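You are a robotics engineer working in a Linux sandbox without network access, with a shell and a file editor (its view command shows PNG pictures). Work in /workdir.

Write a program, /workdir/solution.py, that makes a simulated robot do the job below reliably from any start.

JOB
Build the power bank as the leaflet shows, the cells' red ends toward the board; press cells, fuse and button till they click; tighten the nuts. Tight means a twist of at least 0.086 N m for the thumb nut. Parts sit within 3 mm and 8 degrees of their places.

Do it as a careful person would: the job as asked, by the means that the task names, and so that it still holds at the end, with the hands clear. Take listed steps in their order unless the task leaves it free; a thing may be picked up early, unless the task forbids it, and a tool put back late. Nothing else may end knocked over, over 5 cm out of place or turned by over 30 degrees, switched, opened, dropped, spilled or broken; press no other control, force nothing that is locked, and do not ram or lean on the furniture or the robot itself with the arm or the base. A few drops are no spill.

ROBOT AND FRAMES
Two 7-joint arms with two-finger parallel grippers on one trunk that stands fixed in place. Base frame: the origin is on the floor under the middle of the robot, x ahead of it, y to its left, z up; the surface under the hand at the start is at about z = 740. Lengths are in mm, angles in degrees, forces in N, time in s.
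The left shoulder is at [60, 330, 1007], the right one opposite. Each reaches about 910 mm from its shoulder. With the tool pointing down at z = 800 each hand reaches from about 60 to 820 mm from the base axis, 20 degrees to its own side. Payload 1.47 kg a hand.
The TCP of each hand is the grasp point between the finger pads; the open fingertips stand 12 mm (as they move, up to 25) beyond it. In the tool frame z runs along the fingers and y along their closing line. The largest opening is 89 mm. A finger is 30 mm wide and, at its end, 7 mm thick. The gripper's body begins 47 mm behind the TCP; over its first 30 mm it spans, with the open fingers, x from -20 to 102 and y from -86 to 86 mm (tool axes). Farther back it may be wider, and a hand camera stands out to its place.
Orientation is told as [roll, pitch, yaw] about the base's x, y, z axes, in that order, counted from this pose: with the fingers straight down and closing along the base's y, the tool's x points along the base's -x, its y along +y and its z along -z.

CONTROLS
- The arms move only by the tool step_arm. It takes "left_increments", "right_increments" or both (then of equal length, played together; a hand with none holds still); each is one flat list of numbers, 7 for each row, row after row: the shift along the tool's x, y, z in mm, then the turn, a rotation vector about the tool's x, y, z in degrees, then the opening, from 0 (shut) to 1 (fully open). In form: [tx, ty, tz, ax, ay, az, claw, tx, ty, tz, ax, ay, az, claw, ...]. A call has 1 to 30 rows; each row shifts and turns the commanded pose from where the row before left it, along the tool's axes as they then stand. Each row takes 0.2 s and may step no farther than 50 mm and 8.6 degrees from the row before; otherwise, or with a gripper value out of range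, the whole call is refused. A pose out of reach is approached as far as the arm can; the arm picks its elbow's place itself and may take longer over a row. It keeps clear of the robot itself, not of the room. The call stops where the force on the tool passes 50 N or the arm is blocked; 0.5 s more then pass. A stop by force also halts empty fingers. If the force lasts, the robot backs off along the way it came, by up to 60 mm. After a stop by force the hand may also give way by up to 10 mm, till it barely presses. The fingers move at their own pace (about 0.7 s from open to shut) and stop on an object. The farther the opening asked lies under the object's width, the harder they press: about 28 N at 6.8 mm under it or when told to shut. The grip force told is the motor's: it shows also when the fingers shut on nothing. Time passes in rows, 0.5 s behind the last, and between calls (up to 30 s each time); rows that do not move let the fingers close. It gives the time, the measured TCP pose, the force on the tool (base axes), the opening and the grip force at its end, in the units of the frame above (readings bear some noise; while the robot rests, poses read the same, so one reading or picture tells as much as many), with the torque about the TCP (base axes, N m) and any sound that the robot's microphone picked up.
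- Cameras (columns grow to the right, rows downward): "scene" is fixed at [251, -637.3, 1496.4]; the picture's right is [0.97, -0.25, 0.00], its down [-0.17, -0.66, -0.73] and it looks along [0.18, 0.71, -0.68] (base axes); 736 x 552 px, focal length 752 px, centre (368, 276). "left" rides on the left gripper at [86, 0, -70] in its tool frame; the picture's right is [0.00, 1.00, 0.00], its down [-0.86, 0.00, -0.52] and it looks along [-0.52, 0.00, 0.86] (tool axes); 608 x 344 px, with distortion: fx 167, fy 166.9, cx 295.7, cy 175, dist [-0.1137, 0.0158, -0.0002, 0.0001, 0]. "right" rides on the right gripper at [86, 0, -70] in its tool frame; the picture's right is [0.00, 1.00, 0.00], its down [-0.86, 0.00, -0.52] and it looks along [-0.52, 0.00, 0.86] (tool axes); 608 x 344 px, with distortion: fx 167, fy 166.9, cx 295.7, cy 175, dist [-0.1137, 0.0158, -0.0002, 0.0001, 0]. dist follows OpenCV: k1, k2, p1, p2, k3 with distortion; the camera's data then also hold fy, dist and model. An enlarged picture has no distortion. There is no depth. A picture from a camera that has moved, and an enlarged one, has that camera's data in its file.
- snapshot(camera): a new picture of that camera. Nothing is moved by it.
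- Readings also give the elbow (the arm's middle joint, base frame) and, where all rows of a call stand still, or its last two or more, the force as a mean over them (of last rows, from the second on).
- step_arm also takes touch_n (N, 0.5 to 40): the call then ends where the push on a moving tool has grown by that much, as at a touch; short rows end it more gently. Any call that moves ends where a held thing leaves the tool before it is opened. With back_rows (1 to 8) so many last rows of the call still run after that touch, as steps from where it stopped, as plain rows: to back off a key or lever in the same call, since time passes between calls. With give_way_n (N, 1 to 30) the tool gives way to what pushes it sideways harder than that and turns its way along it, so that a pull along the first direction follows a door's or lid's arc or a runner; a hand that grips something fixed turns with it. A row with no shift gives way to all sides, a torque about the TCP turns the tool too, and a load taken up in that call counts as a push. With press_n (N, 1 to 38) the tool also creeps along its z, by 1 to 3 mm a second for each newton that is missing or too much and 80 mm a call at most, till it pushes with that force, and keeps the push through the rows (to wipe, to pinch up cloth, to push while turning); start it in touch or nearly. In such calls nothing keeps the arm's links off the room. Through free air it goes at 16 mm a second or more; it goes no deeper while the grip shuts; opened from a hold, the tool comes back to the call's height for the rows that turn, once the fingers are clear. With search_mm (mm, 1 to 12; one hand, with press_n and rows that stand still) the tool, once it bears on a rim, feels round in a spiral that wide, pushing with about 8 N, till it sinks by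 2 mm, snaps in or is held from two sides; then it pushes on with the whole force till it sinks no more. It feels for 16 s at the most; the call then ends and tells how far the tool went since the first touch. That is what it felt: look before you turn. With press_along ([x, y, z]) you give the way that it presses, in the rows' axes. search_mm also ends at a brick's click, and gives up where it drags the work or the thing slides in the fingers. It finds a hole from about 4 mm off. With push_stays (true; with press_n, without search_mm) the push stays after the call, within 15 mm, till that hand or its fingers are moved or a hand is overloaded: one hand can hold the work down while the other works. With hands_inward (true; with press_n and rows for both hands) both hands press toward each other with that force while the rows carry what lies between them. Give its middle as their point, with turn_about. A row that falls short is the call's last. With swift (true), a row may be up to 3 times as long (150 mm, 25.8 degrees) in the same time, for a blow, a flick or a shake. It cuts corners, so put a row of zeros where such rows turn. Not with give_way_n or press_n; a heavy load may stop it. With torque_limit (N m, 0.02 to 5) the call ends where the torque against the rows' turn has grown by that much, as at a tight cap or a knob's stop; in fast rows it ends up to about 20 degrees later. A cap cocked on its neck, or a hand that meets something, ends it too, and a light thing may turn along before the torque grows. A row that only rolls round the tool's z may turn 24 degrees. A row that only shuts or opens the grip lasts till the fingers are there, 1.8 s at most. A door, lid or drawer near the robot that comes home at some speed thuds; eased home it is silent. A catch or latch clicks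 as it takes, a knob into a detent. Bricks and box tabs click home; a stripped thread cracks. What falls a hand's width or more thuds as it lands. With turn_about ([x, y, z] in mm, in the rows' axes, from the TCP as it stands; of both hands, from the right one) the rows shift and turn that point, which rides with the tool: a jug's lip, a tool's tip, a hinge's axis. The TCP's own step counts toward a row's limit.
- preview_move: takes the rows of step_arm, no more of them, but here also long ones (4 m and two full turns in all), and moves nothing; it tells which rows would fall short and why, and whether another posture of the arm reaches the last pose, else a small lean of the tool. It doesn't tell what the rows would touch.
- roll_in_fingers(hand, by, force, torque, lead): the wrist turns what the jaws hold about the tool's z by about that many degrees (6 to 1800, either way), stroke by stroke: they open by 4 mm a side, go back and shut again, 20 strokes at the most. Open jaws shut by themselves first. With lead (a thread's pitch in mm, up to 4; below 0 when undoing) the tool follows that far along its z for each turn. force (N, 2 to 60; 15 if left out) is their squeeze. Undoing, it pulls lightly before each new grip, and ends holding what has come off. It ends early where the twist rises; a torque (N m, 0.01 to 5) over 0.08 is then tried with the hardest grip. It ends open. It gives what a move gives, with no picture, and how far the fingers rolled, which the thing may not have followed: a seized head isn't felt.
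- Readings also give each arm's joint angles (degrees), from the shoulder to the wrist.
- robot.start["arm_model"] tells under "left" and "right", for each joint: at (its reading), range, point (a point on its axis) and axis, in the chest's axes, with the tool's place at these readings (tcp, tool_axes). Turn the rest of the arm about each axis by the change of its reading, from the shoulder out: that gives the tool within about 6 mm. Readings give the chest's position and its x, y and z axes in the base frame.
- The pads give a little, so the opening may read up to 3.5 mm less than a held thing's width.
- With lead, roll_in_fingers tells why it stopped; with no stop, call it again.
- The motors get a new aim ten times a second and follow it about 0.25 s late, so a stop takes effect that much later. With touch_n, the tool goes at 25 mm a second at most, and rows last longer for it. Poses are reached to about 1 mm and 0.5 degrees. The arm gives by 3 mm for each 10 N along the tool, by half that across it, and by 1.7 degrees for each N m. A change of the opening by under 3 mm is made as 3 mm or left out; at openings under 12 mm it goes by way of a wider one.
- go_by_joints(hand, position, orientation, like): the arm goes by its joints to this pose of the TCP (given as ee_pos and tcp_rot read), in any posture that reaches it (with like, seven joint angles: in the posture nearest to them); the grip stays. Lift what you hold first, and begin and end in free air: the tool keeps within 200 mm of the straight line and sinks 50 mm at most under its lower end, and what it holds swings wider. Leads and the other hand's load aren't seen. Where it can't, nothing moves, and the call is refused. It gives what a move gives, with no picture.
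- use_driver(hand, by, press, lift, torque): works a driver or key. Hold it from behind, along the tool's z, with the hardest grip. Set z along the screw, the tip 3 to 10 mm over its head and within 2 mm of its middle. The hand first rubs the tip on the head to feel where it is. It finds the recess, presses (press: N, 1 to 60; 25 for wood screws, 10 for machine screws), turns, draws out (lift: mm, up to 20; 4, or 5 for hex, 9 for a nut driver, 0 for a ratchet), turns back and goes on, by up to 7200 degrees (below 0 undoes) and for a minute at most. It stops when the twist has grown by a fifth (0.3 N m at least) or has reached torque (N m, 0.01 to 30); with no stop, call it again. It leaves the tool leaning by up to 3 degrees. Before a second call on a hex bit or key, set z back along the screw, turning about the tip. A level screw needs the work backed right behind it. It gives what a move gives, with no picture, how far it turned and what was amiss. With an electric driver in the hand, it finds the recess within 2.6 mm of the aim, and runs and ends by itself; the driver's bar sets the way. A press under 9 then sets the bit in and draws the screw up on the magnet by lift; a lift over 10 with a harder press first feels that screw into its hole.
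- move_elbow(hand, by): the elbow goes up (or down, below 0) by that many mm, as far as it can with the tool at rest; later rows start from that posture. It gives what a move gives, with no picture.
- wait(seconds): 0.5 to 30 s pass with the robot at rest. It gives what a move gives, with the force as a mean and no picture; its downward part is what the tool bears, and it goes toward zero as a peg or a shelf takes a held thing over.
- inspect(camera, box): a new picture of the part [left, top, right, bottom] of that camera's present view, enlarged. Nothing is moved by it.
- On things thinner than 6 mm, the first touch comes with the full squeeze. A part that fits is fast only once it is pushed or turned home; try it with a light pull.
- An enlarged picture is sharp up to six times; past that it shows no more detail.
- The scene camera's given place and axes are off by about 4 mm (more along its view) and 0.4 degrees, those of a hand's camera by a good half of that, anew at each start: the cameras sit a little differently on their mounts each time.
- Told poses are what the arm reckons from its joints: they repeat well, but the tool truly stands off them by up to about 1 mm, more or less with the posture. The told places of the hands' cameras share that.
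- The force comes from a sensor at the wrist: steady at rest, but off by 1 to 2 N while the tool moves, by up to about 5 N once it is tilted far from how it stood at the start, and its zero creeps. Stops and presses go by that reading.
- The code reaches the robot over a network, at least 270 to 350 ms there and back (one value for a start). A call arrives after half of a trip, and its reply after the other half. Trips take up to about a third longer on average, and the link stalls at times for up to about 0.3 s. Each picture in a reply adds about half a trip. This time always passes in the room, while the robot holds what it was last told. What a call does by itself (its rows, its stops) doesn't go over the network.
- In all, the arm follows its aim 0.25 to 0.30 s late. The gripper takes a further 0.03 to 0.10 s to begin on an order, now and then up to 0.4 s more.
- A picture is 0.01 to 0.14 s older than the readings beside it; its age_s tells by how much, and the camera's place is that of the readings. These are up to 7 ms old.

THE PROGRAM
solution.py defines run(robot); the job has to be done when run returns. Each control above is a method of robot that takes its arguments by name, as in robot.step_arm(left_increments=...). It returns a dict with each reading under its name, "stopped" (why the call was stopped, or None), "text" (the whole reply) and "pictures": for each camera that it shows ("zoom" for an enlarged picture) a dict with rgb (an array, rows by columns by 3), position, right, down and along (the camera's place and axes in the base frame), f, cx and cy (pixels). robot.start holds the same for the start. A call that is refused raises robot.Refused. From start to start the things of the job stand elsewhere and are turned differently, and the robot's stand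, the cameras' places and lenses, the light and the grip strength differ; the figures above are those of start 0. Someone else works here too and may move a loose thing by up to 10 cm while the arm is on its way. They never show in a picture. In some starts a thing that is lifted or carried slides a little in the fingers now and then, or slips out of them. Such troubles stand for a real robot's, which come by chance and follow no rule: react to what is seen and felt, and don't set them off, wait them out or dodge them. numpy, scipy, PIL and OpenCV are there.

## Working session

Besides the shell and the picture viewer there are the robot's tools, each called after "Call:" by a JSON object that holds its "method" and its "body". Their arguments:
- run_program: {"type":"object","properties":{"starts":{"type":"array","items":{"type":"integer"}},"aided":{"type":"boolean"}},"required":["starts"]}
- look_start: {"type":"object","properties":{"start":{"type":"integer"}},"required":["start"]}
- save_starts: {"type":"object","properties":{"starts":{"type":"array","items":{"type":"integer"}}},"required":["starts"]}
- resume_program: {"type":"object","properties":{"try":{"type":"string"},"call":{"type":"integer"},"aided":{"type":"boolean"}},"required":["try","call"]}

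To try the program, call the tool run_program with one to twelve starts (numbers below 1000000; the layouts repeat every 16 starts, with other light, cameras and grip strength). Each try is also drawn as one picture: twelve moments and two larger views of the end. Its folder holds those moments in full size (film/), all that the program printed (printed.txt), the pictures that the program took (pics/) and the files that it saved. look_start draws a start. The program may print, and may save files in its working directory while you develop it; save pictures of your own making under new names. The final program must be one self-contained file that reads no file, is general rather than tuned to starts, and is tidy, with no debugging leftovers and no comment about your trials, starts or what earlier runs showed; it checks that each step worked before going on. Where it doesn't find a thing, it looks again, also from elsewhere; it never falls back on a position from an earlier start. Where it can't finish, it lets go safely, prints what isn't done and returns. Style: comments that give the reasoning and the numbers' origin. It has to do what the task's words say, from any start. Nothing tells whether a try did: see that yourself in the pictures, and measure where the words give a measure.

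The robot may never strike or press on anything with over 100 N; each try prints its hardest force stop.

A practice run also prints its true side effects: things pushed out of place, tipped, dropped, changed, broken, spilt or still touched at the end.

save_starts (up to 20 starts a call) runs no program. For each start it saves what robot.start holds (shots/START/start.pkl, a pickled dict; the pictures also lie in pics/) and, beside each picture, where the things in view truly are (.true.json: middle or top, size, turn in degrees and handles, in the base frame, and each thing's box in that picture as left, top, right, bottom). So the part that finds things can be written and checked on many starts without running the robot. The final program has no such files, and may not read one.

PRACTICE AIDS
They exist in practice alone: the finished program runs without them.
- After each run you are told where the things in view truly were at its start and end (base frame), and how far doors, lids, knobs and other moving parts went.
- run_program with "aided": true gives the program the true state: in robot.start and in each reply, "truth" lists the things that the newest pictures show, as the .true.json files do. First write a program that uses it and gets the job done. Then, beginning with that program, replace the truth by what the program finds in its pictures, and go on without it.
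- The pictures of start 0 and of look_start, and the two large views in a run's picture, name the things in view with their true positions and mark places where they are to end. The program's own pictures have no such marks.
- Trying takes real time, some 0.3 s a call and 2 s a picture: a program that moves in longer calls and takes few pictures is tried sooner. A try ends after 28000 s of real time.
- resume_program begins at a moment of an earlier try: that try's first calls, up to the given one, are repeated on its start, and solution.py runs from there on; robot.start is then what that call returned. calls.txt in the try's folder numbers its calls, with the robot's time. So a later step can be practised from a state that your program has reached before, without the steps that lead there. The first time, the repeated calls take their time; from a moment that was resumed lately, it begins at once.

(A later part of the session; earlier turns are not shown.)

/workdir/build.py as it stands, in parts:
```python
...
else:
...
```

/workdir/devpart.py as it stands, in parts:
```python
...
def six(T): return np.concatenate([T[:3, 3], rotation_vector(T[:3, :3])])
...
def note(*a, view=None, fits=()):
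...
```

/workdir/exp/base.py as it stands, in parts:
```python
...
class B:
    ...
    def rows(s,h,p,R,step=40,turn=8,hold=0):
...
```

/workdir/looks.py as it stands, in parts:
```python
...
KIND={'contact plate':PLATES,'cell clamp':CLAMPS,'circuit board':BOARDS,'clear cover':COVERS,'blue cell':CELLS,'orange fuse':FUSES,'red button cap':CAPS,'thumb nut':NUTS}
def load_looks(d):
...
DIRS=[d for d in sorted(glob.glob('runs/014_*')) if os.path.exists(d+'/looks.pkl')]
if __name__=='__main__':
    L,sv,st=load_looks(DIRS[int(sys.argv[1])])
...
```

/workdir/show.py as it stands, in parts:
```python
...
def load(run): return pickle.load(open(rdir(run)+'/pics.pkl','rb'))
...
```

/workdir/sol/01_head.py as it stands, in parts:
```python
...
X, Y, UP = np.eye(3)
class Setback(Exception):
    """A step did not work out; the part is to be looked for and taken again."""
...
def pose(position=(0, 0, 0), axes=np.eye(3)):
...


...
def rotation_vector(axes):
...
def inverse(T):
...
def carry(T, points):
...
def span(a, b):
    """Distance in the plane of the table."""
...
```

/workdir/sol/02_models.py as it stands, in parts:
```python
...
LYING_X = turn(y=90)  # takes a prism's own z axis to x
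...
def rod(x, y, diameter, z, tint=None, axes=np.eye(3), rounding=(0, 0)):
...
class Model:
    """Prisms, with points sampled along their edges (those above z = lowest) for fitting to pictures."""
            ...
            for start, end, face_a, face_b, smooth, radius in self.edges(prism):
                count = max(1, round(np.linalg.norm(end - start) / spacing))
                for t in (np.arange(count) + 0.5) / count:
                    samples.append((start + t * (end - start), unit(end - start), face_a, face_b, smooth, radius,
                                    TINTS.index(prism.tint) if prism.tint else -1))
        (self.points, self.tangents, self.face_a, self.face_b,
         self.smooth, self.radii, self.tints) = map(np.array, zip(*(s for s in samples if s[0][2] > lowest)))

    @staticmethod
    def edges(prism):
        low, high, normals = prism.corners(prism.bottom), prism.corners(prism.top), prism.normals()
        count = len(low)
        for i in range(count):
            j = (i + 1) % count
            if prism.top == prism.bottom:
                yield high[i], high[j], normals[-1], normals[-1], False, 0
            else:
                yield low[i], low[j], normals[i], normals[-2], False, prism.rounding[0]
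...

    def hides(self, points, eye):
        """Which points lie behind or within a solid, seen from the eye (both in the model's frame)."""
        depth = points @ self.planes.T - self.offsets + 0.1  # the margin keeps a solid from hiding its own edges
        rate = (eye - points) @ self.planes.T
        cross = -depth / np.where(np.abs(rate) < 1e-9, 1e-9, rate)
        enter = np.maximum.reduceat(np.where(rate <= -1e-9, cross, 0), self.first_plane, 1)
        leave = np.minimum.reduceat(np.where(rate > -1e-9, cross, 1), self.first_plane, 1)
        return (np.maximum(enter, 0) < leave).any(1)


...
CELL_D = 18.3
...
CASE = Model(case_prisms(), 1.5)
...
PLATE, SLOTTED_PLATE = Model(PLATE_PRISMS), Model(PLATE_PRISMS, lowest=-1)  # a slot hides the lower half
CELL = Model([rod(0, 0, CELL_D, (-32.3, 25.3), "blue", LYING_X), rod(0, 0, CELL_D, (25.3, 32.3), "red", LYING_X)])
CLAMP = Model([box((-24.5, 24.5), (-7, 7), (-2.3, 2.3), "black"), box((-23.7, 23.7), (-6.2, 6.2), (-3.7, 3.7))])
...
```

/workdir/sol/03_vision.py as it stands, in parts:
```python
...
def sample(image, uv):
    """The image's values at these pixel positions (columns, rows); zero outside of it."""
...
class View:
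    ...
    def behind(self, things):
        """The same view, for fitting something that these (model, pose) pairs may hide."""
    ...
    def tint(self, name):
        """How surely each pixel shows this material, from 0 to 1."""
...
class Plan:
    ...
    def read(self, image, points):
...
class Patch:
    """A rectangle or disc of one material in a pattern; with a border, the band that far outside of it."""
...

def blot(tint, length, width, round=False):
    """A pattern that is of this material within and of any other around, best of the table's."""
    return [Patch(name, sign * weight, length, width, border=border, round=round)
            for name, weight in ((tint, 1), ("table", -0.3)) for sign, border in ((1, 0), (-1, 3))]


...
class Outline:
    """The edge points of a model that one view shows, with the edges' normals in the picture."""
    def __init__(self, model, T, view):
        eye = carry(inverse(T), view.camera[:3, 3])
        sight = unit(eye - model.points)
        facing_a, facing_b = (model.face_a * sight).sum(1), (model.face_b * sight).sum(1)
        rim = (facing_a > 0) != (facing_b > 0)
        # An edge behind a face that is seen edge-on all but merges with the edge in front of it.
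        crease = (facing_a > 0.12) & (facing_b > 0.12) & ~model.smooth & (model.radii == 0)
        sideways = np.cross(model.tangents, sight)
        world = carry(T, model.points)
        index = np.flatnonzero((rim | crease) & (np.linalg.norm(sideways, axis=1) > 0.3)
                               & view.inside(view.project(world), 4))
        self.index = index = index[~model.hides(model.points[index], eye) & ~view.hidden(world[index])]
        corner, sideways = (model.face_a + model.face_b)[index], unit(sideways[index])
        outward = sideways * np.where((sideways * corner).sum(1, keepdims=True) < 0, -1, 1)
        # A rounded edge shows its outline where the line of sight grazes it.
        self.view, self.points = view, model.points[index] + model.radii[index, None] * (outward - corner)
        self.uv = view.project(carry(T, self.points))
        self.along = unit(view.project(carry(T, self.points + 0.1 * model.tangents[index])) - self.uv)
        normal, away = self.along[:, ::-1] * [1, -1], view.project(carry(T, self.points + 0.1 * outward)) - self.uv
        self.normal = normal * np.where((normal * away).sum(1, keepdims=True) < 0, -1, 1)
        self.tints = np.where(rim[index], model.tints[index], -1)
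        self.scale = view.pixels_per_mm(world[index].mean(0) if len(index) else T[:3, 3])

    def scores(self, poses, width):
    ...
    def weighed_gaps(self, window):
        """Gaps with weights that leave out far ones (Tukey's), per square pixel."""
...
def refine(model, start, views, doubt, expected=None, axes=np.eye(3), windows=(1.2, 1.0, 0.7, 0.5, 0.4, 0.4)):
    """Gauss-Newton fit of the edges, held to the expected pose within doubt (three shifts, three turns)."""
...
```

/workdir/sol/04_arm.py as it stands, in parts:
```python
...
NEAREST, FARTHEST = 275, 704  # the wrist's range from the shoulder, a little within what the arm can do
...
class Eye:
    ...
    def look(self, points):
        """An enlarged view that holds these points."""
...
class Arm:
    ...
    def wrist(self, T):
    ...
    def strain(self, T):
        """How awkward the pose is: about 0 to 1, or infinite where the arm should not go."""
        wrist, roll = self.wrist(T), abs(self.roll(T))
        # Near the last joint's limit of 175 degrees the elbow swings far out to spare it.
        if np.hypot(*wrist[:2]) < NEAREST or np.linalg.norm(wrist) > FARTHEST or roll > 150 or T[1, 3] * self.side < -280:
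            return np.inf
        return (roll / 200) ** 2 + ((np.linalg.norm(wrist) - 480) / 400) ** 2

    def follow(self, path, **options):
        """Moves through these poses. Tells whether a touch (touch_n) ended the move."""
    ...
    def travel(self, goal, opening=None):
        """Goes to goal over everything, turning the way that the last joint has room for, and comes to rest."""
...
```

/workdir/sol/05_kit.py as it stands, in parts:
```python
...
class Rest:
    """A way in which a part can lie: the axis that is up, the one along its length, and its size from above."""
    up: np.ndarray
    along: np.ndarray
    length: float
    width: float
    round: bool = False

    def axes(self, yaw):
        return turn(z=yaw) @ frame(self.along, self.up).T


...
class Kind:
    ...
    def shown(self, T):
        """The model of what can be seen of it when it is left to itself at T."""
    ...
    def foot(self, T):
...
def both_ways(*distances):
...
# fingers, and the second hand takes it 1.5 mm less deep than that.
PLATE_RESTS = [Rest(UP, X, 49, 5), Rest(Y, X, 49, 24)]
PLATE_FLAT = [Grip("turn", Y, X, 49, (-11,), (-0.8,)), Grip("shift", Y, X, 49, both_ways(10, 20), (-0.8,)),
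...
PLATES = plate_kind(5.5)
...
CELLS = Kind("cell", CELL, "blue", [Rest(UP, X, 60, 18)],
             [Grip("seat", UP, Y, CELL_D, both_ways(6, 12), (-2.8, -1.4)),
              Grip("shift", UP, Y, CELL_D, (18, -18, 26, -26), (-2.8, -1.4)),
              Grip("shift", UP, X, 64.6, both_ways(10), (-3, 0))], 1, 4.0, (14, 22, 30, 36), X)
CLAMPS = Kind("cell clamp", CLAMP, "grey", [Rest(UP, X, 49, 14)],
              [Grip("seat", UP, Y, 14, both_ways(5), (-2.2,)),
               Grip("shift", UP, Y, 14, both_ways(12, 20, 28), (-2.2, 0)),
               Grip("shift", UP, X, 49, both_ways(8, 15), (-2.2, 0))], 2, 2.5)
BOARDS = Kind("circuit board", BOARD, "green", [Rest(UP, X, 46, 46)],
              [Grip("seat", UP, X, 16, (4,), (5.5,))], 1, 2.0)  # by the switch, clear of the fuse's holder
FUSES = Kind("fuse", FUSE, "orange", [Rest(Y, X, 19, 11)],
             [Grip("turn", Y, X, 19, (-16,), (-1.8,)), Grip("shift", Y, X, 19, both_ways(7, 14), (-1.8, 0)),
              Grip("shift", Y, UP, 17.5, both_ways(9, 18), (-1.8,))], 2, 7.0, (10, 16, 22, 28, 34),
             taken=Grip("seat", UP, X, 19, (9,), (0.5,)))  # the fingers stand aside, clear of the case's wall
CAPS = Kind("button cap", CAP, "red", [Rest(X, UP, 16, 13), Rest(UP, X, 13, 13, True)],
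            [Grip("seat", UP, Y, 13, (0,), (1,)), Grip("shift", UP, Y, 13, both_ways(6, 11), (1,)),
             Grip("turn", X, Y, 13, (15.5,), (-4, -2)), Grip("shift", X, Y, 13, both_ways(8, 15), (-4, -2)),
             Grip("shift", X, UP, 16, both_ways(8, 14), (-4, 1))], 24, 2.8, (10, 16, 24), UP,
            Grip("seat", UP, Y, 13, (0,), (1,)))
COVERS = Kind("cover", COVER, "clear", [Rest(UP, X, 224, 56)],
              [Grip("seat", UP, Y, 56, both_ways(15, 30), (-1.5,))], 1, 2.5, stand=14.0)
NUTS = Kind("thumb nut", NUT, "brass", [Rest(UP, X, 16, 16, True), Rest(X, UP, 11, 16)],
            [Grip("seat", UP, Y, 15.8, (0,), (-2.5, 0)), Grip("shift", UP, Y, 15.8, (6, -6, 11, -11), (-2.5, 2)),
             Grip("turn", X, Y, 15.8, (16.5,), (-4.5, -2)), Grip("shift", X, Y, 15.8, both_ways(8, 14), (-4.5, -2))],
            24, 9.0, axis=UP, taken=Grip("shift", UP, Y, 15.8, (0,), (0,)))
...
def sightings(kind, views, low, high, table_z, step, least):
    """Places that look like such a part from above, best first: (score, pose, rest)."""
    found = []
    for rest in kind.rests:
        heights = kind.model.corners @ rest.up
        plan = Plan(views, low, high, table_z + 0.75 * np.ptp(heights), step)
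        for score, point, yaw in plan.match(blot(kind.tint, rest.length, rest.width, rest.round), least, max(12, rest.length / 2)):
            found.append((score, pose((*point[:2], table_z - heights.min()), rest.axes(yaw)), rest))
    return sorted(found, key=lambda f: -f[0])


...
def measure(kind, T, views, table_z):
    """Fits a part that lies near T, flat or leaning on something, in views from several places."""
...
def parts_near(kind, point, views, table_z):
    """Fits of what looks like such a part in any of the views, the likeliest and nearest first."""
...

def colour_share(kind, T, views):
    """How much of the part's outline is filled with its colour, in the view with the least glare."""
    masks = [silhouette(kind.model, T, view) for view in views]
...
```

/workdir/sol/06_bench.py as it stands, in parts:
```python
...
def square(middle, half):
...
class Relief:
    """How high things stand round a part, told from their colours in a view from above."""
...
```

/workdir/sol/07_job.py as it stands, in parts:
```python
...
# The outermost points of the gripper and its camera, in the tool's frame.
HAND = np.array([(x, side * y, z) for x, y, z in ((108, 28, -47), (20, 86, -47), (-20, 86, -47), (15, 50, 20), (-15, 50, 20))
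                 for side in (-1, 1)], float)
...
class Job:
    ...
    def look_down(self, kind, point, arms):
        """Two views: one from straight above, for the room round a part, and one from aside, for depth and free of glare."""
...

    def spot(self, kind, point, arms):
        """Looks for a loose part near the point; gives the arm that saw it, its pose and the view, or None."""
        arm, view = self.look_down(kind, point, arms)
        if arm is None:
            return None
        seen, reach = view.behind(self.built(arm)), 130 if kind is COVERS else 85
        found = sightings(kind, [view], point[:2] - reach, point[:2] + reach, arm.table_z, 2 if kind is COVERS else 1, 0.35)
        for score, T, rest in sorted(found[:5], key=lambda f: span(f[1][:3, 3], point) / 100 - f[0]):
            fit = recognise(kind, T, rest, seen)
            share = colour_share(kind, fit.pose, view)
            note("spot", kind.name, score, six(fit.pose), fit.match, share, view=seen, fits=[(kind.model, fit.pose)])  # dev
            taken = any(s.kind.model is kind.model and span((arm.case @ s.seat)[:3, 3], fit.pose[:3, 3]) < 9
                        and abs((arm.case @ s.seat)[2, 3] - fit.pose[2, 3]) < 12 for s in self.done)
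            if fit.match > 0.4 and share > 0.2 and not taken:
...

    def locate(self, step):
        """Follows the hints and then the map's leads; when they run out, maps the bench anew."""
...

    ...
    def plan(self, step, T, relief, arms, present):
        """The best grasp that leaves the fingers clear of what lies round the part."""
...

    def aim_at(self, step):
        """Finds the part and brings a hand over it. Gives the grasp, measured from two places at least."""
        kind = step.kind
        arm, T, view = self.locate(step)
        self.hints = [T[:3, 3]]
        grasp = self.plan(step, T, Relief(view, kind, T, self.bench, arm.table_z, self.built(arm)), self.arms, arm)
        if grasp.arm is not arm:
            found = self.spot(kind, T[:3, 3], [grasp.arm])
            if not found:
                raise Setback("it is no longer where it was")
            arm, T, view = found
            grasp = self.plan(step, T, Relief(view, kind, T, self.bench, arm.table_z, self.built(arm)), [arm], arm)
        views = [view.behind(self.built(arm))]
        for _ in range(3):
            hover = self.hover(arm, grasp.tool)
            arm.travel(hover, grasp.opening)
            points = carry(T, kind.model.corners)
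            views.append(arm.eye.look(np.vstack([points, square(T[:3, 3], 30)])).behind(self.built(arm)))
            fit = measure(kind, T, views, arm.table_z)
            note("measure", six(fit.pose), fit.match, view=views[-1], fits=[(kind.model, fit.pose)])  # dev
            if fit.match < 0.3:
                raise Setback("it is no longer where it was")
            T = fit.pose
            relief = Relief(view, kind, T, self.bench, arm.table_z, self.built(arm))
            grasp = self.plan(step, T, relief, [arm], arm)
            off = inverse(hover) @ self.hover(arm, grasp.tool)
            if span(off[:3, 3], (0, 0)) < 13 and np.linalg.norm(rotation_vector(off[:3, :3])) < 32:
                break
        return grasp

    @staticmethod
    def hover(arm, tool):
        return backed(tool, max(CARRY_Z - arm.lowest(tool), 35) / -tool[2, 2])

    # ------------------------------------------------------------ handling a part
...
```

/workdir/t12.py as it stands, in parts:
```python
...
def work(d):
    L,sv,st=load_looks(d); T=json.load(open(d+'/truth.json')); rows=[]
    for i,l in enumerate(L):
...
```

View /workdir/pics/m.png

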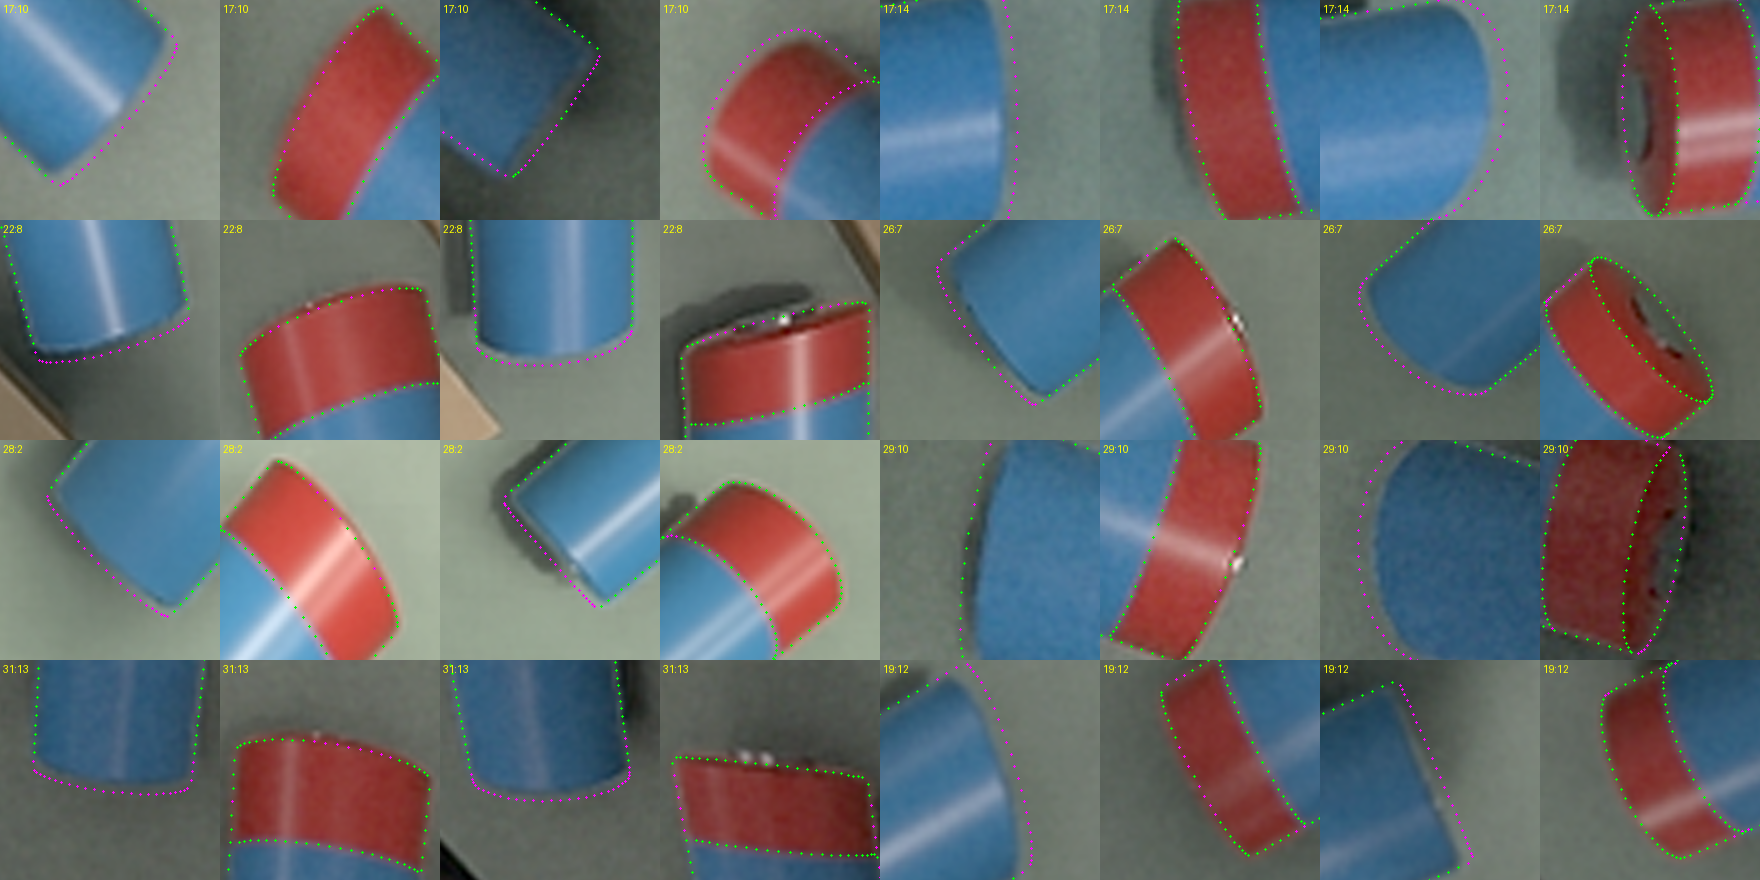

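```bash
cd /workdir && python3 - <<'EOF'
s=open('sol/02_models.py').read()
s=s.replace('''CELL = Model([rod(0, 0, CELL_D, (-32.3, 25.3), "blue", LYING_X), rod(0, 0, CELL_D, (25.3, 32.3), "red", LYING_X)])''',
'''CELL = Model([rod(0, 0, CELL_D, (-32.3, 24), "blue", LYING_X),  # a small nub at the red end makes up the 65 mm
              rod(0, 0, CELL_D, (24, 31), "red", LYING_X)])''')
open('sol/02_models.py','w').write(s)
EOF
cat > t16.py <<'EOF'
from looks import *
import multiprocessing as mp, itertools
KS=[PLATES,CLAMPS,BOARDS,CAPS,NUTS,FUSES,CELLS]
def work(d):
    L,sv,st=load_looks(d); T=json.load(open(d+'/truth.json')); rows=[]
    for i,l in enumerate(L):
        V=[v.behind([(CASE,l.arm.case)]) for v in l.views]
        for k in KS:
            if k is l.kind: continue
            for f in itertools.islice(parts_near(k,np.array(l.truth['centre']),V,l.arm.table_z),2):
                if any(KIND[t['name']] is k and span(t['centre'],f.pose[:3,3])<5 for t in T): continue
                near=min(T,key=lambda t:span(t['centre'],f.pose[:3,3]))
                rows.append((d[-7:],i,k.name,round(f.match,2),round(colour_share(k,f.pose,V),2),'foot',round(k.foot(f.pose)-740,1),'near',near['name'],round(span(near['centre'],f.pose[:3,3])),carry(inverse(l.arm.case),f.pose[:3,3]).round()))
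    return rows
if __name__=='__main__':
    with mp.Pool(2) as p: R=sum(p.map(work,DIRS[::2]),[])
    print(len(R))
    for r in sorted(R,key=lambda r:(r[2],-r[3])):
        if r[3]>.28 and r[4]>.15: print(*r)
EOF
export OPENBLAS_NUM_THREADS=1; time python3 t16.py
```

```text
175
start31 6 button cap 0.51 0.37 foot -0.2 near thumb nut 78 [ 258. -115.    8.]
start17 13 button cap 0.46 0.7 foot 4.3 near blue cell 29 [-62.  68.  11.]
start17 9 button cap 0.44 0.63 foot -2.5 near blue cell 30 [-64.  70.   4.]
start22 9 button cap 0.42 0.66 foot -0.6 near blue cell 28 [-56.  39.   6.]
start31 10 button cap 0.41 0.57 foot -1.0 near blue cell 26 [-180.   -6.   10.]
start28 9 button cap 0.4 0.8 foot -0.2 near blue cell 25 [176.  91.   6.]
start17 15 button cap 0.39 0.63 foot 4.3 near blue cell 26 [-168.  180.   11.]
start28 13 button cap 0.39 0.78 foot -0.3 near blue cell 26 [-156.  195.    7.]
start17 12 button cap 0.38 0.72 foot -0.1 near blue cell 24 [-169.  182.    6.]
start17 14 button cap 0.37 0.72 foot 0.1 near blue cell 27 [130. 213.   6.]
start22 10 button cap 0.37 0.57 foot -0.4 near blue cell 31 [-54.  41.   7.]
start22 15 button cap 0.37 0.86 foot 9.1 near blue cell 31 [190. 171.  15.]
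start22 6 button cap 0.36 0.62 foot -0.5 near blue cell 29 [-55.  40.   7.]
start28 10 button cap 0.35 0.69 foot -0.2 near blue cell 22 [-101.  118.    6.]
start28 15 button cap 0.35 0.55 foot 2.6 near blue cell 27 [-155.  194.   10.]
start31 3 button cap 0.35 0.47 foot 8.6 near thumb nut 67 [ 268. -170.   17.]
start28 13 button cap 0.34 0.48 foot -0.5 near blue cell 25 [-98. 115.   8.]
start31 8 button cap 0.34 0.55 foot -0.4 near blue cell 26 [-180.   -5.    7.]
start31 11 button cap 0.34 0.49 foot 3.9 near blue cell 27 [-179.   -6.   11.]
start22 14 button cap 0.33 0.87 foot 6.4 near blue cell 31 [106. 203.  13.]
start22 12 button cap 0.32 0.74 foot -0.0 near blue cell 27 [-57.  38.   6.]
start28 12 button cap 0.31 0.57 foot -0.2 near blue cell 25 [176.  90.   6.]
start17 11 button cap 0.3 0.54 foot 0.1 near blue cell 32 [-66.  72.   8.]
start28 14 button cap 0.3 0.54 foot -0.5 near blue cell 30 [-101.  110.    8.]
start22 8 button cap 0.29 0.53 foot -0.5 near blue cell 26 [-61.  39.   8.]
start31 14 button cap 0.29 0.54 foot 10.7 near blue cell 26 [ 51. 152.  17.]
start17 11 cell 0.42 0.54 foot 0.4 near blue cell 13 [-66.  53.  10.]
start22 9 cell 0.4 0.62 foot -0.5 near blue cell 14 [-63.  27.   9.]
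start31 11 cell 0.39 0.61 foot -0.6 near blue cell 19 [-180.   40.    9.]
start22 6 cell 0.38 0.75 foot -0.5 near blue cell 18 [-79.  -1.   9.]
start31 12 cell 0.38 0.49 foot -0.4 near blue cell 24 [-180.   44.    9.]
start17 9 cell 0.37 0.67 foot -0.6 near blue cell 20 [-71.  21.   9.]
start28 1 cell 0.36 0.47 foot -0.2 near blue cell 19 [ -73. -196.    9.]
start31 3 cell 0.36 0.33 foot 11.0 near thumb nut 69 [ 264. -139.   20.]
start22 4 cell 0.35 0.63 foot -0.3 near blue cell 22 [-81.  -4.   9.]
start17 6 cell 0.34 0.61 foot 0.4 near blue cell 21 [-72.  19.   9.]
start31 3 cell 0.34 0.33 foot 10.9 near thumb nut 68 [ 264. -140.   20.]
start28 11 cell 0.31 0.59 foot -0.3 near blue cell 17 [-102.  122.    9.]
start31 6 cell 0.29 0.41 foot -0.3 near circuit board 85 [269. -85.   9.]
start31 8 cell 0.29 0.68 foot -0.1 near blue cell 12 [-180.    8.   10.]
start22 14 cell clamp 0.68 1.0 foot 1.2 near blue cell 81 [241. 142.   7.]
start31 9 cell clamp 0.59 0.52 foot 3.5 near clear cover 74 [115. -75.  12.]
start22 6 cell clamp 0.57 0.67 foot -0.3 near cell clamp 12 [-110.  -67.    4.]
start28 0 cell clamp 0.57 0.66 foot -0.6 near cell clamp 11 [ -26. -200.    3.]
start28 8 cell clamp 0.52 0.8 foot 8.5 near blue cell 73 [115.  73.  12.]
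start17 7 cell clamp 0.5 0.75 foot 3.4 near clear cover 76 [114.  75.   9.]
start28 2 cell clamp 0.48 0.69 foot -0.2 near cell clamp 13 [ -24. -199.    4.]
start22 5 cell clamp 0.46 1.0 foot 7.8 near orange fuse 80 [252. -90.  16.]
start22 7 cell clamp 0.46 0.75 foot 6.3 near thumb nut 68 [114.  74.  10.]
start17 4 cell clamp 0.44 0.61 foot 4.4 near thumb nut 64 [114. -72.  10.]
start31 9 cell clamp 0.43 0.75 foot 7.9 near clear cover 74 [115.  73.  12.]
start22 3 cell clamp 0.42 0.57 foot 3.6 near orange fuse 63 [115. -72.   9.]
start22 14 cell clamp 0.41 0.84 foot -0.0 near blue cell 78 [239. 167.   4.]
start31 3 cell clamp 0.41 0.99 foot 10.8 near thumb nut 49 [ 250. -174.   16.]
start22 10 cell clamp 0.4 0.72 foot -0.3 near cell clamp 10 [-80. 122.   4.]
start28 12 cell clamp 0.4 0.85 foot 4.5 near clear cover 73 [113.  72.   8.]
start31 13 cell clamp 0.37 0.57 foot -1.3 near blue cell 66 [-225.  132.    3.]
start17 8 cell clamp 0.36 0.92 foot 8.3 near clear cover 74 [116.  73.  12.]
start17 8 cell clamp 0.35 0.58 foot 6.5 near thumb nut 62 [115. -75.  10.]
start28 3 cell clamp 0.34 0.89 foot -6.3 near thumb nut 56 [-227. -167.    1.]
start31 6 cell clamp 0.34 0.86 foot -0.9 near circuit board 62 [250. -66.   3.]
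start22 13 cell clamp 0.33 0.91 foot -0.9 near blue cell 60 [-226.   84.    3.]
start31 13 cell clamp 0.33 0.96 foot -0.1 near blue cell 84 [-252.  145.    4.]
start22 13 cell clamp 0.31 0.9 foot -0.8 near blue cell 49 [-226.   98.    3.]
start31 10 cell clamp 0.31 0.7 foot -1.0 near blue cell 48 [-226.    5.    3.]
start17 15 cell clamp 0.3 0.81 foot 0.1 near blue cell 52 [-225.  193.    4.]
start28 14 cell clamp 0.3 0.48 foot -0.6 near thumb nut 61 [-227.  141.    4.]
start28 14 cell clamp 0.29 0.7 foot -0.4 near thumb nut 62 [-227.  164.    4.]
start22 12 contact plate 0.63 0.51 foot 3.0 near contact plate 11 [-119.   80.   15.]
start22 2 contact plate 0.58 0.75 foot -0.8 near circuit board 11 [ -61. -203.    1.]
start28 13 contact plate 0.54 0.52 foot 2.5 near contact plate 11 [-142.   80.   15.]
start22 13 contact plate 0.52 0.43 foot 2.6 near contact plate 11 [-120.   80.   15.]
start28 2 contact plate 0.48 0.64 foot -0.5 near circuit board 10 [-105.  -97.    1.]
start31 9 contact plate 0.45 0.53 foot -0.6 near circuit board 10 [178. -65.   1.]
start22 4 contact plate 0.42 0.38 foot 3.3 near contact plate 18 [-112.   -0.   16.]
start31 9 contact plate 0.4 0.72 foot 9.2 near circuit board 14 [197. -52.  22.]
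start28 3 contact plate 0.39 0.74 foot 0.1 near circuit board 10 [-105.  -96.    2.]
start17 3 contact plate 0.37 0.63 foot 0.9 near circuit board 10 [ 197. -160.    3.]
start28 4 contact plate 0.35 0.66 foot -0.7 near circuit board 10 [-103.  -97.    1.]
start17 3 contact plate 0.34 0.47 foot 0.4 near circuit board 10 [ 179. -169.    2.]
start31 6 contact plate 0.33 0.64 foot -0.1 near circuit board 11 [198. -56.   2.]
start28 4 contact plate 0.31 0.48 foot 3.0 near circuit board 6 [-94. -85.  15.]
start31 3 contact plate 0.31 0.46 foot -0.1 near thumb nut 63 [ 259. -193.    2.]
start22 0 contact plate 0.3 0.61 foot 0.0 near circuit board 11 [ -61. -203.    2.]
start28 0 thumb nut 0.91 0.94 foot -0.2 near orange fuse 101 [ 109. -155.    5.]
start22 6 thumb nut 0.8 0.95 foot -0.5 near contact plate 75 [-179.  -58.    6.]
start22 4 thumb nut 0.76 0.96 foot -0.1 near contact plate 75 [-179.  -57.    6.]
start31 4 thumb nut 0.63 0.96 foot 0.0 near red button cap 47 [-102.  -90.    6.]
start22 3 thumb nut 0.36 0.27 foot -0.4 near thumb nut 38 [  71. -184.    8.]
start31 11 thumb nut 0.32 0.44 foot 12.0 near contact plate 6 [-134.    4.   20.]
start31 8 thumb nut 0.31 0.43 foot -0.5 near contact plate 1 [-131.   -1.    8.]
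start31 6 thumb nut 0.3 0.67 foot 21.0 near circuit board 74 [262. -53.  29.]
real	5m36.953s
user	10m16.050s
sys	0m11.107s
```

```bash
cd /workdir && cat > t16.py <<'EOF'
from looks import *
import multiprocessing as mp, itertools
KS=[PLATES,CLAMPS,BOARDS,CAPS,NUTS,FUSES,CELLS,COVERS]
def work(d):
    L,sv,st=load_looks(d); T=json.load(open(d+'/truth.json')); rows=[]
    for i,l in enumerate(L):
        V=[v.behind([(CASE,l.arm.case)]) for v in l.views]
        for k in KS:
            if k is not l.kind and (d not in DIRS[::2] or k not in (PLATES,CLAMPS,CELLS,CAPS) or (k is CAPS and i%3)): continue
            for n,f in enumerate(itertools.islice(parts_near(k,np.array(l.truth['centre']),V,l.arm.table_z),2)):
                ok=any(KIND[t['name']] is k and span(t['centre'],f.pose[:3,3])<5.5 for t in T)
                rows.append((d,i,KS.index(k),f.pose,f.match,ok,k is l.kind and n==0))
    return rows
if __name__=='__main__':
    with mp.Pool(2) as p: R=sum(p.map(work,DIRS,1),[])
    pickle.dump(R,open('fits.pkl','wb')); print(len(R))
EOF
export OPENBLAS_NUM_THREADS=1; time python3 t16.py
```

```text
357
real	7m20.329s
user	12m36.640s
sys	0m21.385s
```

```bash
cd /workdir && python3 - <<'EOF'
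s=open('sol/03_vision.py').read()
s=s.replace('''        self.tints = np.where(rim[index], model.tints[index], -1)
''','''        self.tints = np.where(rim[index], model.tints[index], -1)
        self.sides = np.where(rim[index], np.hstack([outward, -outward]).argmax(1), -1)  # which way the outline faces
''')
open('sol/03_vision.py','w').write(s)
EOF
cat > t17.py <<'EOF'
from looks import *
KS=[PLATES,CLAMPS,BOARDS,CAPS,NUTS,FUSES,CELLS,COVERS]
R=pickle.load(open('fits.pkl','rb')); cache={}
def feats(k,T,V):
    m=k.shown(T); sides=[];W=[];out=[];clear=[];tab=[]
    for v in V:
        o=Outline(m,T,v)
        if len(o.points)<8: continue
        sides.append(o.sides); W.append(o.weighed_gaps(.7)[1])
        p=o.uv+2*o.scale*o.normal
        out.append(sample(v.tint(k.tint),p)); clear.append(sample(v.tint('clear'),p))
    if not sides: return 0,1,1
    sides,W,out,clear=map(np.concatenate,(sides,W,out,clear))
    g=[sides==i for i in range(6) if (sides==i).sum()>=5]
    return min(W[x].mean() for x in g),max(out[x].mean() for x in g),clear[sides>=0].mean()
rows=[]
for d,i,ki,T,match,ok,main in R:
    if d not in cache: cache={d:load_looks(d)[0]}
    l=cache[d][i]; k=KS[ki]; V=[v.behind([(CASE,l.arm.case)]) for v in l.views]
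    sh=colour_share(k,T,V)
    if main or (not ok and match>.25 and sh>.3): rows.append((k.name,'MAIN' if main and ok else 'BADMAIN' if main else 'false',d[-2:],i,*np.round([match,sh,*feats(k,T,V)],2),carry(inverse(l.arm.case),T[:3,3]).round()))
for k in KS:
    M=np.array([r[4:9] for r in rows if r[0]==k.name and r[1]=='MAIN'])
    print(k.name,len(M),'true min',M.min(0),'max',M.max(0),'low weakest',np.sort(M[:,2])[:4])
    for r in sorted([r for r in rows if r[0]==k.name and r[1]!='MAIN'],key=lambda r:-r[6])[:9]: print('    ',*r)
EOF
export OPENBLAS_NUM_THREADS=1; time python3 t17.py
```

```text
contact plate 21 true min [0.69 0.57 0.14 0.   0.  ] max [0.9  0.84 0.89 0.   0.  ] low weakest [0.14 0.14 0.34 0.39]
     contact plate false 19 11 0.62 0.53 0.4 0.84 0.0 [-117.   79.   22.]
     contact plate false 28 13 0.54 0.52 0.32 0.79 0.0 [-142.   80.   15.]
     contact plate false 22 2 0.58 0.75 0.25 0.0 0.0 [ -61. -203.    1.]
     contact plate false 22 4 0.42 0.38 0.25 0.64 0.02 [-112.   -0.   16.]
     contact plate false 17 3 0.34 0.47 0.24 0.21 0.0 [ 179. -169.    2.]
     contact plate false 17 3 0.37 0.63 0.23 0.1 0.0 [ 197. -160.    3.]
     contact plate false 28 2 0.48 0.64 0.2 0.2 0.0 [-105.  -97.    1.]
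     contact plate false 31 6 0.33 0.64 0.2 0.09 0.0 [198. -56.   2.]
     contact plate false 31 3 0.31 0.46 0.19 0.19 0.0 [ 259. -193.    2.]
cell clamp 14 true min [0.39 0.84 0.32 0.   0.  ] max [0.81 0.9  0.79 0.09 0.  ] low weakest [0.32 0.46 0.57 0.6 ]
     cell clamp false 31 9 0.59 0.52 0.42 0.14 0.91 [115. -75.  12.]
     cell clamp false 22 3 0.42 0.57 0.41 0.0 0.95 [115. -72.   9.]
     cell clamp false 31 13 0.37 0.57 0.33 0.49 0.02 [-225.  132.    3.]
     cell clamp false 28 14 0.29 0.7 0.3 0.53 0.02 [-227.  164.    4.]
     cell clamp false 17 4 0.44 0.61 0.29 0.0 0.98 [114. -72.  10.]
     cell clamp false 17 8 0.36 0.92 0.29 0.0 1.0 [116.  73.  12.]
     cell clamp false 26 2 0.42 0.63 0.25 0.9 0.0 [  86. -186.    4.]
     cell clamp false 28 8 0.52 0.8 0.25 0.0 1.0 [115.  73.  12.]
     cell clamp false 17 7 0.5 0.75 0.24 0.0 1.0 [114.  75.   9.]
circuit board 7 true min [0.38 0.61 0.59 0.33 0.  ] max [0.66 0.64 0.68 0.41 0.  ] low weakest [0.59 0.59 0.61 0.64]
button cap 7 true min [0.47 0.92 0.42 0.   0.  ] max [0.76 0.96 0.79 0.   0.  ] low weakest [0.42 0.5  0.56 0.59]
     button cap false 31 6 0.51 0.37 0.6 0.0 0.15 [ 258. -115.    8.]
     button cap false 28 5 0.25 0.45 0.35 0.0 0.0 [290.  24.   8.]
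     button cap false 28 9 0.4 0.8 0.34 0.25 0.05 [176.  91.   6.]
     button cap false 31 3 0.35 0.47 0.34 0.09 0.11 [ 268. -170.   17.]
     button cap false 17 9 0.44 0.63 0.31 0.43 0.03 [-64.  70.   4.]
     button cap false 22 9 0.42 0.66 0.31 0.0 0.03 [-56.  39.   6.]
     button cap false 22 6 0.36 0.62 0.3 0.0 0.04 [-55.  40.   7.]
     button cap false 22 12 0.32 0.74 0.3 0.0 0.03 [-57.  38.   6.]
     button cap false 29 4 0.34 0.78 0.3 0.34 0.02 [188.  24.   7.]
thumb nut 21 true min [0.49 0.94 0.45 0.   0.  ] max [0.85 0.99 0.85 0.   0.06] low weakest [0.45 0.48 0.52 0.57]
     thumb nut false 29 3 0.8 0.97 0.8 0.0 0.0 [-71. -70.   5.]
     thumb nut false 31 5 0.68 0.95 0.74 0.0 0.0 [-102.  -90.    6.]
     thumb nut false 31 7 0.58 0.95 0.63 0.0 0.0 [-102.  -90.    6.]
     thumb nut false 29 0 0.38 0.49 0.23 0.42 0.0 [ 162. -285.    8.]
     thumb nut false 19 10 0.26 0.39 0.17 0.31 0.0 [-133.   36.   21.]
fuse 7 true min [0.48 0.65 0.35 0.21 0.  ] max [0.69 0.71 0.69 0.37 0.  ] low weakest [0.35 0.41 0.48 0.51]
cell 28 true min [0.44 0.76 0.19 0.   0.  ] max [0.86 0.88 0.84 0.31 0.04] low weakest [0.19 0.27 0.32 0.52]
     cell false 31 3 0.34 0.33 0.37 0.21 0.03 [ 264. -140.   20.]
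     cell false 31 6 0.29 0.41 0.27 0.44 0.1 [269. -85.   9.]
     cell false 28 11 0.31 0.59 0.16 0.82 0.02 [-102.  122.    9.]
     cell false 29 10 0.37 0.69 0.16 0.56 0.01 [193.  39.   9.]
     cell false 31 3 0.36 0.33 0.16 0.28 0.04 [ 264. -139.   20.]
     cell false 28 13 0.53 0.71 0.15 0.87 0.01 [-103.  128.   10.]
     cell false 17 6 0.34 0.61 0.13 0.41 0.01 [-72.  19.   9.]
     cell false 19 4 0.41 0.67 0.13 0.88 0.01 [199. -44.   9.]
     cell false 29 11 0.47 0.58 0.13 0.61 0.01 [-193.   73.    7.]
cover 7 true min [0.49 0.82 0.55 0.   0.  ] max [0.77 0.86 0.79 0.   0.  ] low weakest [0.55 0.58 0.74 0.75]
     cover false 31 9 0.42 0.7 0.1 0.98 0.12 [115.  77.  17.]
     cover false 26 9 0.44 0.48 0.08 0.99 0.1 [115. -78.  16.]
     cover false 22 7 0.42 0.63 0.07 0.99 0.1 [115. -78.  17.]
     cover false 17 7 0.25 0.57 0.03 1.0 0.1 [115. -78.  17.]
     cover false 28 8 0.35 0.49 0.01 0.96 0.11 [115. -76.  16.]
real	0m18.792s
user	0m17.415s
sys	0m1.272s
```

```bash
cd /workdir && grep -h "J3" runs/014_start19/log.txt | awk '{for(i=1;i<=NF;i++) if($i=="J3") printf "%s%s:%s/%s ", $1,$3,$(i+1),$(i+3)}' | fold -w 200; echo; cat runs/014_start27/printed.txt | tail -5; tail -5 runs/014_start27/log.txt | cut -c1-400
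```

```text
#1r:-48/-70 #2l:-10/-73 #11l:-18/11 #12r:-42/-120 #14r:-45/-48 #16r:-47/40 #18r:-53/109 #20r:-41/36 #21r:-38/33 #22r:-40/36 #23r:-46/41 #24l:38/133 #26l:55/53 #28l:61/-14 #30l:82/-89 #32l:50/64 #33l:4
7/66 #34l:50/64 #35l:54/29 #37l:47/23 #39l:68/14 #41l:63/24 #43l:132/52 #44l:0/-0 #45r:-102/13 #47r:-104/23 #49r:-47/43 #50l:56/18 #52l:47/21 #54l:42/-7 #56l:42/2 #58l:61/-17 #60l:59/-12 #62l:51/8 #64
l:44/14 #66l:58/-1 #68l:84/23 #70l:60/23 #72l:55/15 #74l:56/-31 #76l:78/-19 #78l:59/7 #80l:77/15 #82l:43/-51 #84l:48/-50 #86l:14/-9 #87r:-45/19 #89r:-47/-0 #91r:-46/-4 #93r:-47/-13 #95r:-45/-13 #97r:-
42/-5 #99r:-44/-8 #101r:-40/-17 
    self.follow(path + [goal])
    ~~~~~~~~~~~^^^^^^^^^^^^^^^
  File "solution.py", line 723, in follow
    raise Setback(f"the {self.hand} arm fell short")
<run_path>.Setback: the right arm fell short
#79 t161.6 r 4  [370.7, 93.4, 854.3] [-0.1, -0.3, -120.0] F [-0.4, 0.2, -0.2] w 88.8 J3 -24 J7 -14 right joints allow a turn about the tool's z of: [220.0, -170.0]
#80 look right
#81 t164.2 r 5  [249.9, 166.3, 855.3] [-0.1, -0.1, -104.8] F [-0.7, 0.4, -0.3] w 88.8 J3 -18 J7 -12 right joints allow a turn about the tool's z of: [210.0, -170.0]
#82 look right
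#83 t166.3 r 4  [187.6, 210.6, 855.3] [-0.1, -0.1, -104.8] F [-0.5, 0.1, -0.1] w 88.8 J3 -15 J7 -4 right hand out of reach, approached as far as the arm can: row 3 (row 3: the arm would meet the other arm; short by 14.0 mm and 0.0 degrees) | right joints allow a turn about the tool's z of: [200.0, -60.0]
```

```bash
cd /workdir && python3 - <<'EOF'
s=open('sol/04_arm.py').read()
s=s.replace('''        # Near the last joint's limit of 175 degrees the elbow swings far out to spare it.
        if np.hypot(*wrist[:2]) < NEAREST or np.linalg.norm(wrist) > FARTHEST or roll > 150 or T[1, 3] * self.side < -280:
            return np.inf
''','''        # Near the last joint's limit of 175 degrees the elbow swings far out to spare it.
        if np.hypot(*wrist[:2]) < NEAREST or np.linalg.norm(wrist) > FARTHEST or roll > 150:
            return np.inf
        if T[1, 3] * self.side < -280 or span(wrist, (0, -2 * self.shoulder[1])) < 250:  # the other arm is there
            return np.inf
''')
s=s.replace('''        self.follow(path + [goal])

''','''        self.follow(path + [goal])
        if abs(self.joints[2]) > 35:  # the elbow has swung out on the way; reach and roll are reckoned with it up
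            self.read(self.robot.move_elbow(hand=self.hand, by=300))
            self.aim = self.tool

''')
open('sol/04_arm.py','w').write(s)

s=open('sol/03_vision.py').read()
s=s.replace('''def blot(tint, length, width, round=False):
    """A pattern that is of this material within and of any other around, best of the table's."""
    return [Patch(name, sign * weight, length, width, border=border, round=round)
            for name, weight in ((tint, 1), ("table", -0.3)) for sign, border in ((1, 0), (-1, 3))]
''','''def blot(tint, ground, length, width, round):
    """A pattern that is of this material within and of any other around, best of the ground's."""
    return [Patch(name, sign * weight, length, width, border=border, round=round)
            for name, weight in ((tint, 1), (ground, -0.3)) for sign, border in ((1, 0), (-1, 3))]
''')
s=s.replace('''    def hides(self''','''    def hides(self''')
open('sol/03_vision.py','w').write(s)

s=open('sol/02_models.py').read()
s=s.replace('''    def hides(self, points, eye):''','''    def contains(self, points):
        return (np.maximum.reduceat(points @ self.planes.T - self.offsets, self.first_plane, 1) < 0).any(1)

    def hides(self, points, eye):''')
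open('sol/02_models.py','w').write(s)

s=open('sol/05_kit.py').read()
s=s.replace('''    round: bool = False

    def axes(self, yaw):''','''    round: bool = False
    ground: str = "table"  # what it most likely lies on

    def axes(self, yaw):''')
s=s.replace("Rest(UP, X, 49, 5),",'Rest(UP, X, 49, 5, ground="wood"),')
s=s.replace('''        for score, point, yaw in plan.match(blot(kind.tint, rest.length, rest.width, rest.round), least, max(12, rest.length / 2)):''',
'''        pattern = blot(kind.tint, rest.ground, rest.length, rest.width, rest.round)
        for score, point, yaw in plan.match(pattern, least, max(12, rest.length / 2)):''')
s=s.replace("64.6, both_ways(10)","64.8, both_ways(10)")
s=s.replace('''def colour_share(''','''def spill(kind, T, views, tint):
    """How much of this colour lies just outside of the part's outline, on each of its sides."""
    outlines = [Outline(kind.shown(T), T, view) for view in views]
    sides = np.concatenate([o.sides for o in outlines])
    outside = np.concatenate([sample(o.view.tint(tint), o.uv + 2 * o.scale * o.normal) for o in outlines])
    return [outside[sides == side].mean() for side in range(6) if (sides == side).sum() >= 5] or [1.0]


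def genuine(kind, fit, views, table_z, built):
    """Whether a fit is the loose part itself, and not a piece of something else of its colour."""
    T = fit.pose
    if fit.match < 0.35 or colour_share(kind, T, views) < 0.4 or max(spill(kind, T, views, kind.tint)) > 0.5:
        return False
    if any(model.contains(carry(inverse(P) @ T, kind.model.corners / 2)).any() for model, P in built if model is not CASE):
        return False
    if kind is CLAMPS:  # the bars of the cover's stand look alike through the cover
        return min(spill(kind, T, views, "clear")) < 0.5 or kind.foot(T) > table_z + COVERS.stand
    if kind.model is PLATE and T[2, 2] < 0.9:  # half a circuit board looks like a lying plate
        return not any(board.match > 0.35 and span(board.pose[:3, 3], T[:3, 3]) < 25
                       for board in parts_near(BOARDS, T[:3, 3], views, table_z))
    return True


def colour_share(''')
open('sol/05_kit.py','w').write(s)

s=open('sol/07_job.py').read()
s=s.replace("((108, 28, -47), (20, 86, -47), (-20, 86, -47), (15, 50, 20), (-15, 50, 20))","((108, 28, -47), (20, 86, -47), (-20, 86, -47), (15, 22, 25), (-15, 22, 25))")
a=s.index("    def spot("); b=s.index("    def locate(")
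s=s[:a]+'''    def spot(self, kind, point, arms):
        """Looks for a loose part near the point; gives the arm that saw it, its pose and the views, or None."""
        arm, views = self.look_down(kind, point, arms)
        built = self.built(arm)
        seen = [view.behind(built) for view in views]
        for fit in parts_near(kind, point, views, seen, arm.table_z):
            for view in seen: note("spot", kind.name, six(fit.pose), fit.match, view=view, fits=[(kind.shown(fit.pose), fit.pose)])  # dev
            if fit.pose[0, 3] < self.leaflet_x - 5 and genuine(kind, fit, seen, arm.table_z, built):
                return arm, fit.pose, views
        return None

'''+s[b:]
s=s.replace("parts_near(kind, point, views, seen, arm.table_z)","parts_near(kind, point, seen, arm.table_z)")
a=s.index("    def aim_at("); b=s.index("    @staticmethod\n    def hover")
s=s[:a]+'''    def aim_at(self, step):
        """Finds the part and brings a hand over it. Gives the grasp, measured from three places at least."""
        def best_grasp(arms):
            return self.plan(step, T, Relief(views[0], kind, T, self.bench, arm.table_z, self.built(arm)), arms, arm)

        kind = step.kind
        arm, T, views = self.locate(step)
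        self.hints = [T[:3, 3]]
        grasp = best_grasp(self.arms)
        if grasp.arm is not arm:
            found = self.spot(kind, T[:3, 3], [grasp.arm])
            if not found:
                raise Setback("it is no longer where it was")
            arm, T, views = found
            grasp = best_grasp([arm])
        for _ in range(3):
            hover = self.hover(arm, grasp.tool)
            arm.travel(hover, grasp.opening)
            views = views[:2] + [arm.eye.look(np.vstack([carry(T, kind.model.corners), square(T[:3, 3], 30)]))]
            seen = [view.behind(self.built(arm)) for view in views]
            fit = measure(kind, T, seen, arm.table_z)
            note("measure", six(fit.pose), fit.match, view=seen[-1], fits=[(kind.shown(fit.pose), fit.pose)])  # dev
            if fit.match < 0.25:
                raise Setback("it is no longer where it was")
            # The told poses differ a little from posture to posture, so the last view has the last word.
            T = refine(kind.shown(fit.pose), fit.pose, seen[-1:], (1, 1, 0.05, 0.05, 0.05, 0.3)).pose
            note("last word", six(T))  # dev
            grasp = best_grasp([arm])
            off = inverse(hover) @ self.hover(arm, grasp.tool)
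            if span(off[:3, 3], (0, 0)) < 13 and np.linalg.norm(rotation_vector(off[:3, :3])) < 32:
                break
        return grasp

'''+s[b:]
s=s.replace("colour_share(kind, fit.pose, view)","colour_share(kind, fit.pose, [view])")
open('sol/07_job.py','w').write(s)
EOF
python3 build.py dev stop=3
```

```text
(no output)
```

Call:
{"method": "run_program", "body": {"starts": [0]}}

```text
start 0: the program ran to its end; ended at 309 s after 130 calls; force stops 0; side effects: none; picture: runs/018_start0/film.png
truly, at the start (base frame, mm): contact plate middle [278.0, 135.0, 755.0], turned -90.0 degrees; contact plate middle [278.0, 95.0, 755.0], turned -90.0 degrees; contact plate middle [278.0, 55.0, 755.0], turned -90.0 degrees; cell clamp middle [468.0, 178.0, 744.0], turned 154.0 degrees; cell clamp middle [498.0, -167.0, 744.0], turned 146.0 degrees; circuit board middle [386.0, -135.0, 750.0], turned -142.0 degrees; clear cover middle [523.0, 55.0, 756.0], turned -90.0 degrees; blue cell middle [610.0, 182.0, 749.0], turned -16.0 degrees; blue cell middle [385.0, 272.0, 754.0], turned 108.0 degrees; blue cell middle [224.0, 212.0, 749.0], turned 52.0 degrees; blue cell middle [308.0, 184.0, 749.0], turned -11.0 degrees; orange fuse middle [493.0, -107.0, 743.0], turned -41.0 degrees; red button cap middle [345.0, 64.0, 747.0], turned 132.0 degrees; thumb nut middle [320.0, -108.0, 745.0], turned 75.0 degrees; thumb nut middle [264.0, -138.0, 745.0], turned -120.0 degrees; thumb nut middle [262.0, -61.0, 745.0], turned -178.0 degrees
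truly, at the end (base frame, mm): contact plate middle [408.0, 80.0, 762.0], turned -89.0 degrees; contact plate middle [408.0, 150.0, 762.0], turned -90.0 degrees; contact plate middle [408.0, 10.0, 762.0], turned -90.0 degrees; cell clamp middle [468.0, 178.0, 744.0], turned 154.0 degrees; cell clamp middle [498.0, -167.0, 744.0], turned 146.0 degrees; circuit board middle [386.0, -135.0, 750.0], turned -142.0 degrees; clear cover middle [523.0, 55.0, 756.0], turned -90.0 degrees; blue cell middle [610.0, 182.0, 749.0], turned -16.0 degrees; blue cell middle [385.0, 272.0, 754.0], turned 108.0 degrees; blue cell middle [224.0, 212.0, 749.0], turned 52.0 degrees; blue cell middle [308.0, 184.0, 749.0], turned -11.0 degrees; orange fuse middle [493.0, -107.0, 743.0], turned -41.0 degrees; red button cap middle [345.0, 64.0, 747.0], turned 132.0 degrees; thumb nut middle [320.0, -108.0, 745.0], turned 75.0 degrees; thumb nut middle [264.0, -138.0, 745.0], turned -120.0 degrees; thumb nut middle [262.0, -61.0, 745.0], turned -178.0 degrees
contact plate: it is no longer where it was
Stopped: dev stop. Not done: cell, cell, cell, cell, cell clamp, cell clamp, circuit board, fuse, button cap, cover, thumb nut, thumb nut, thumb nut, thumb nut.
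```

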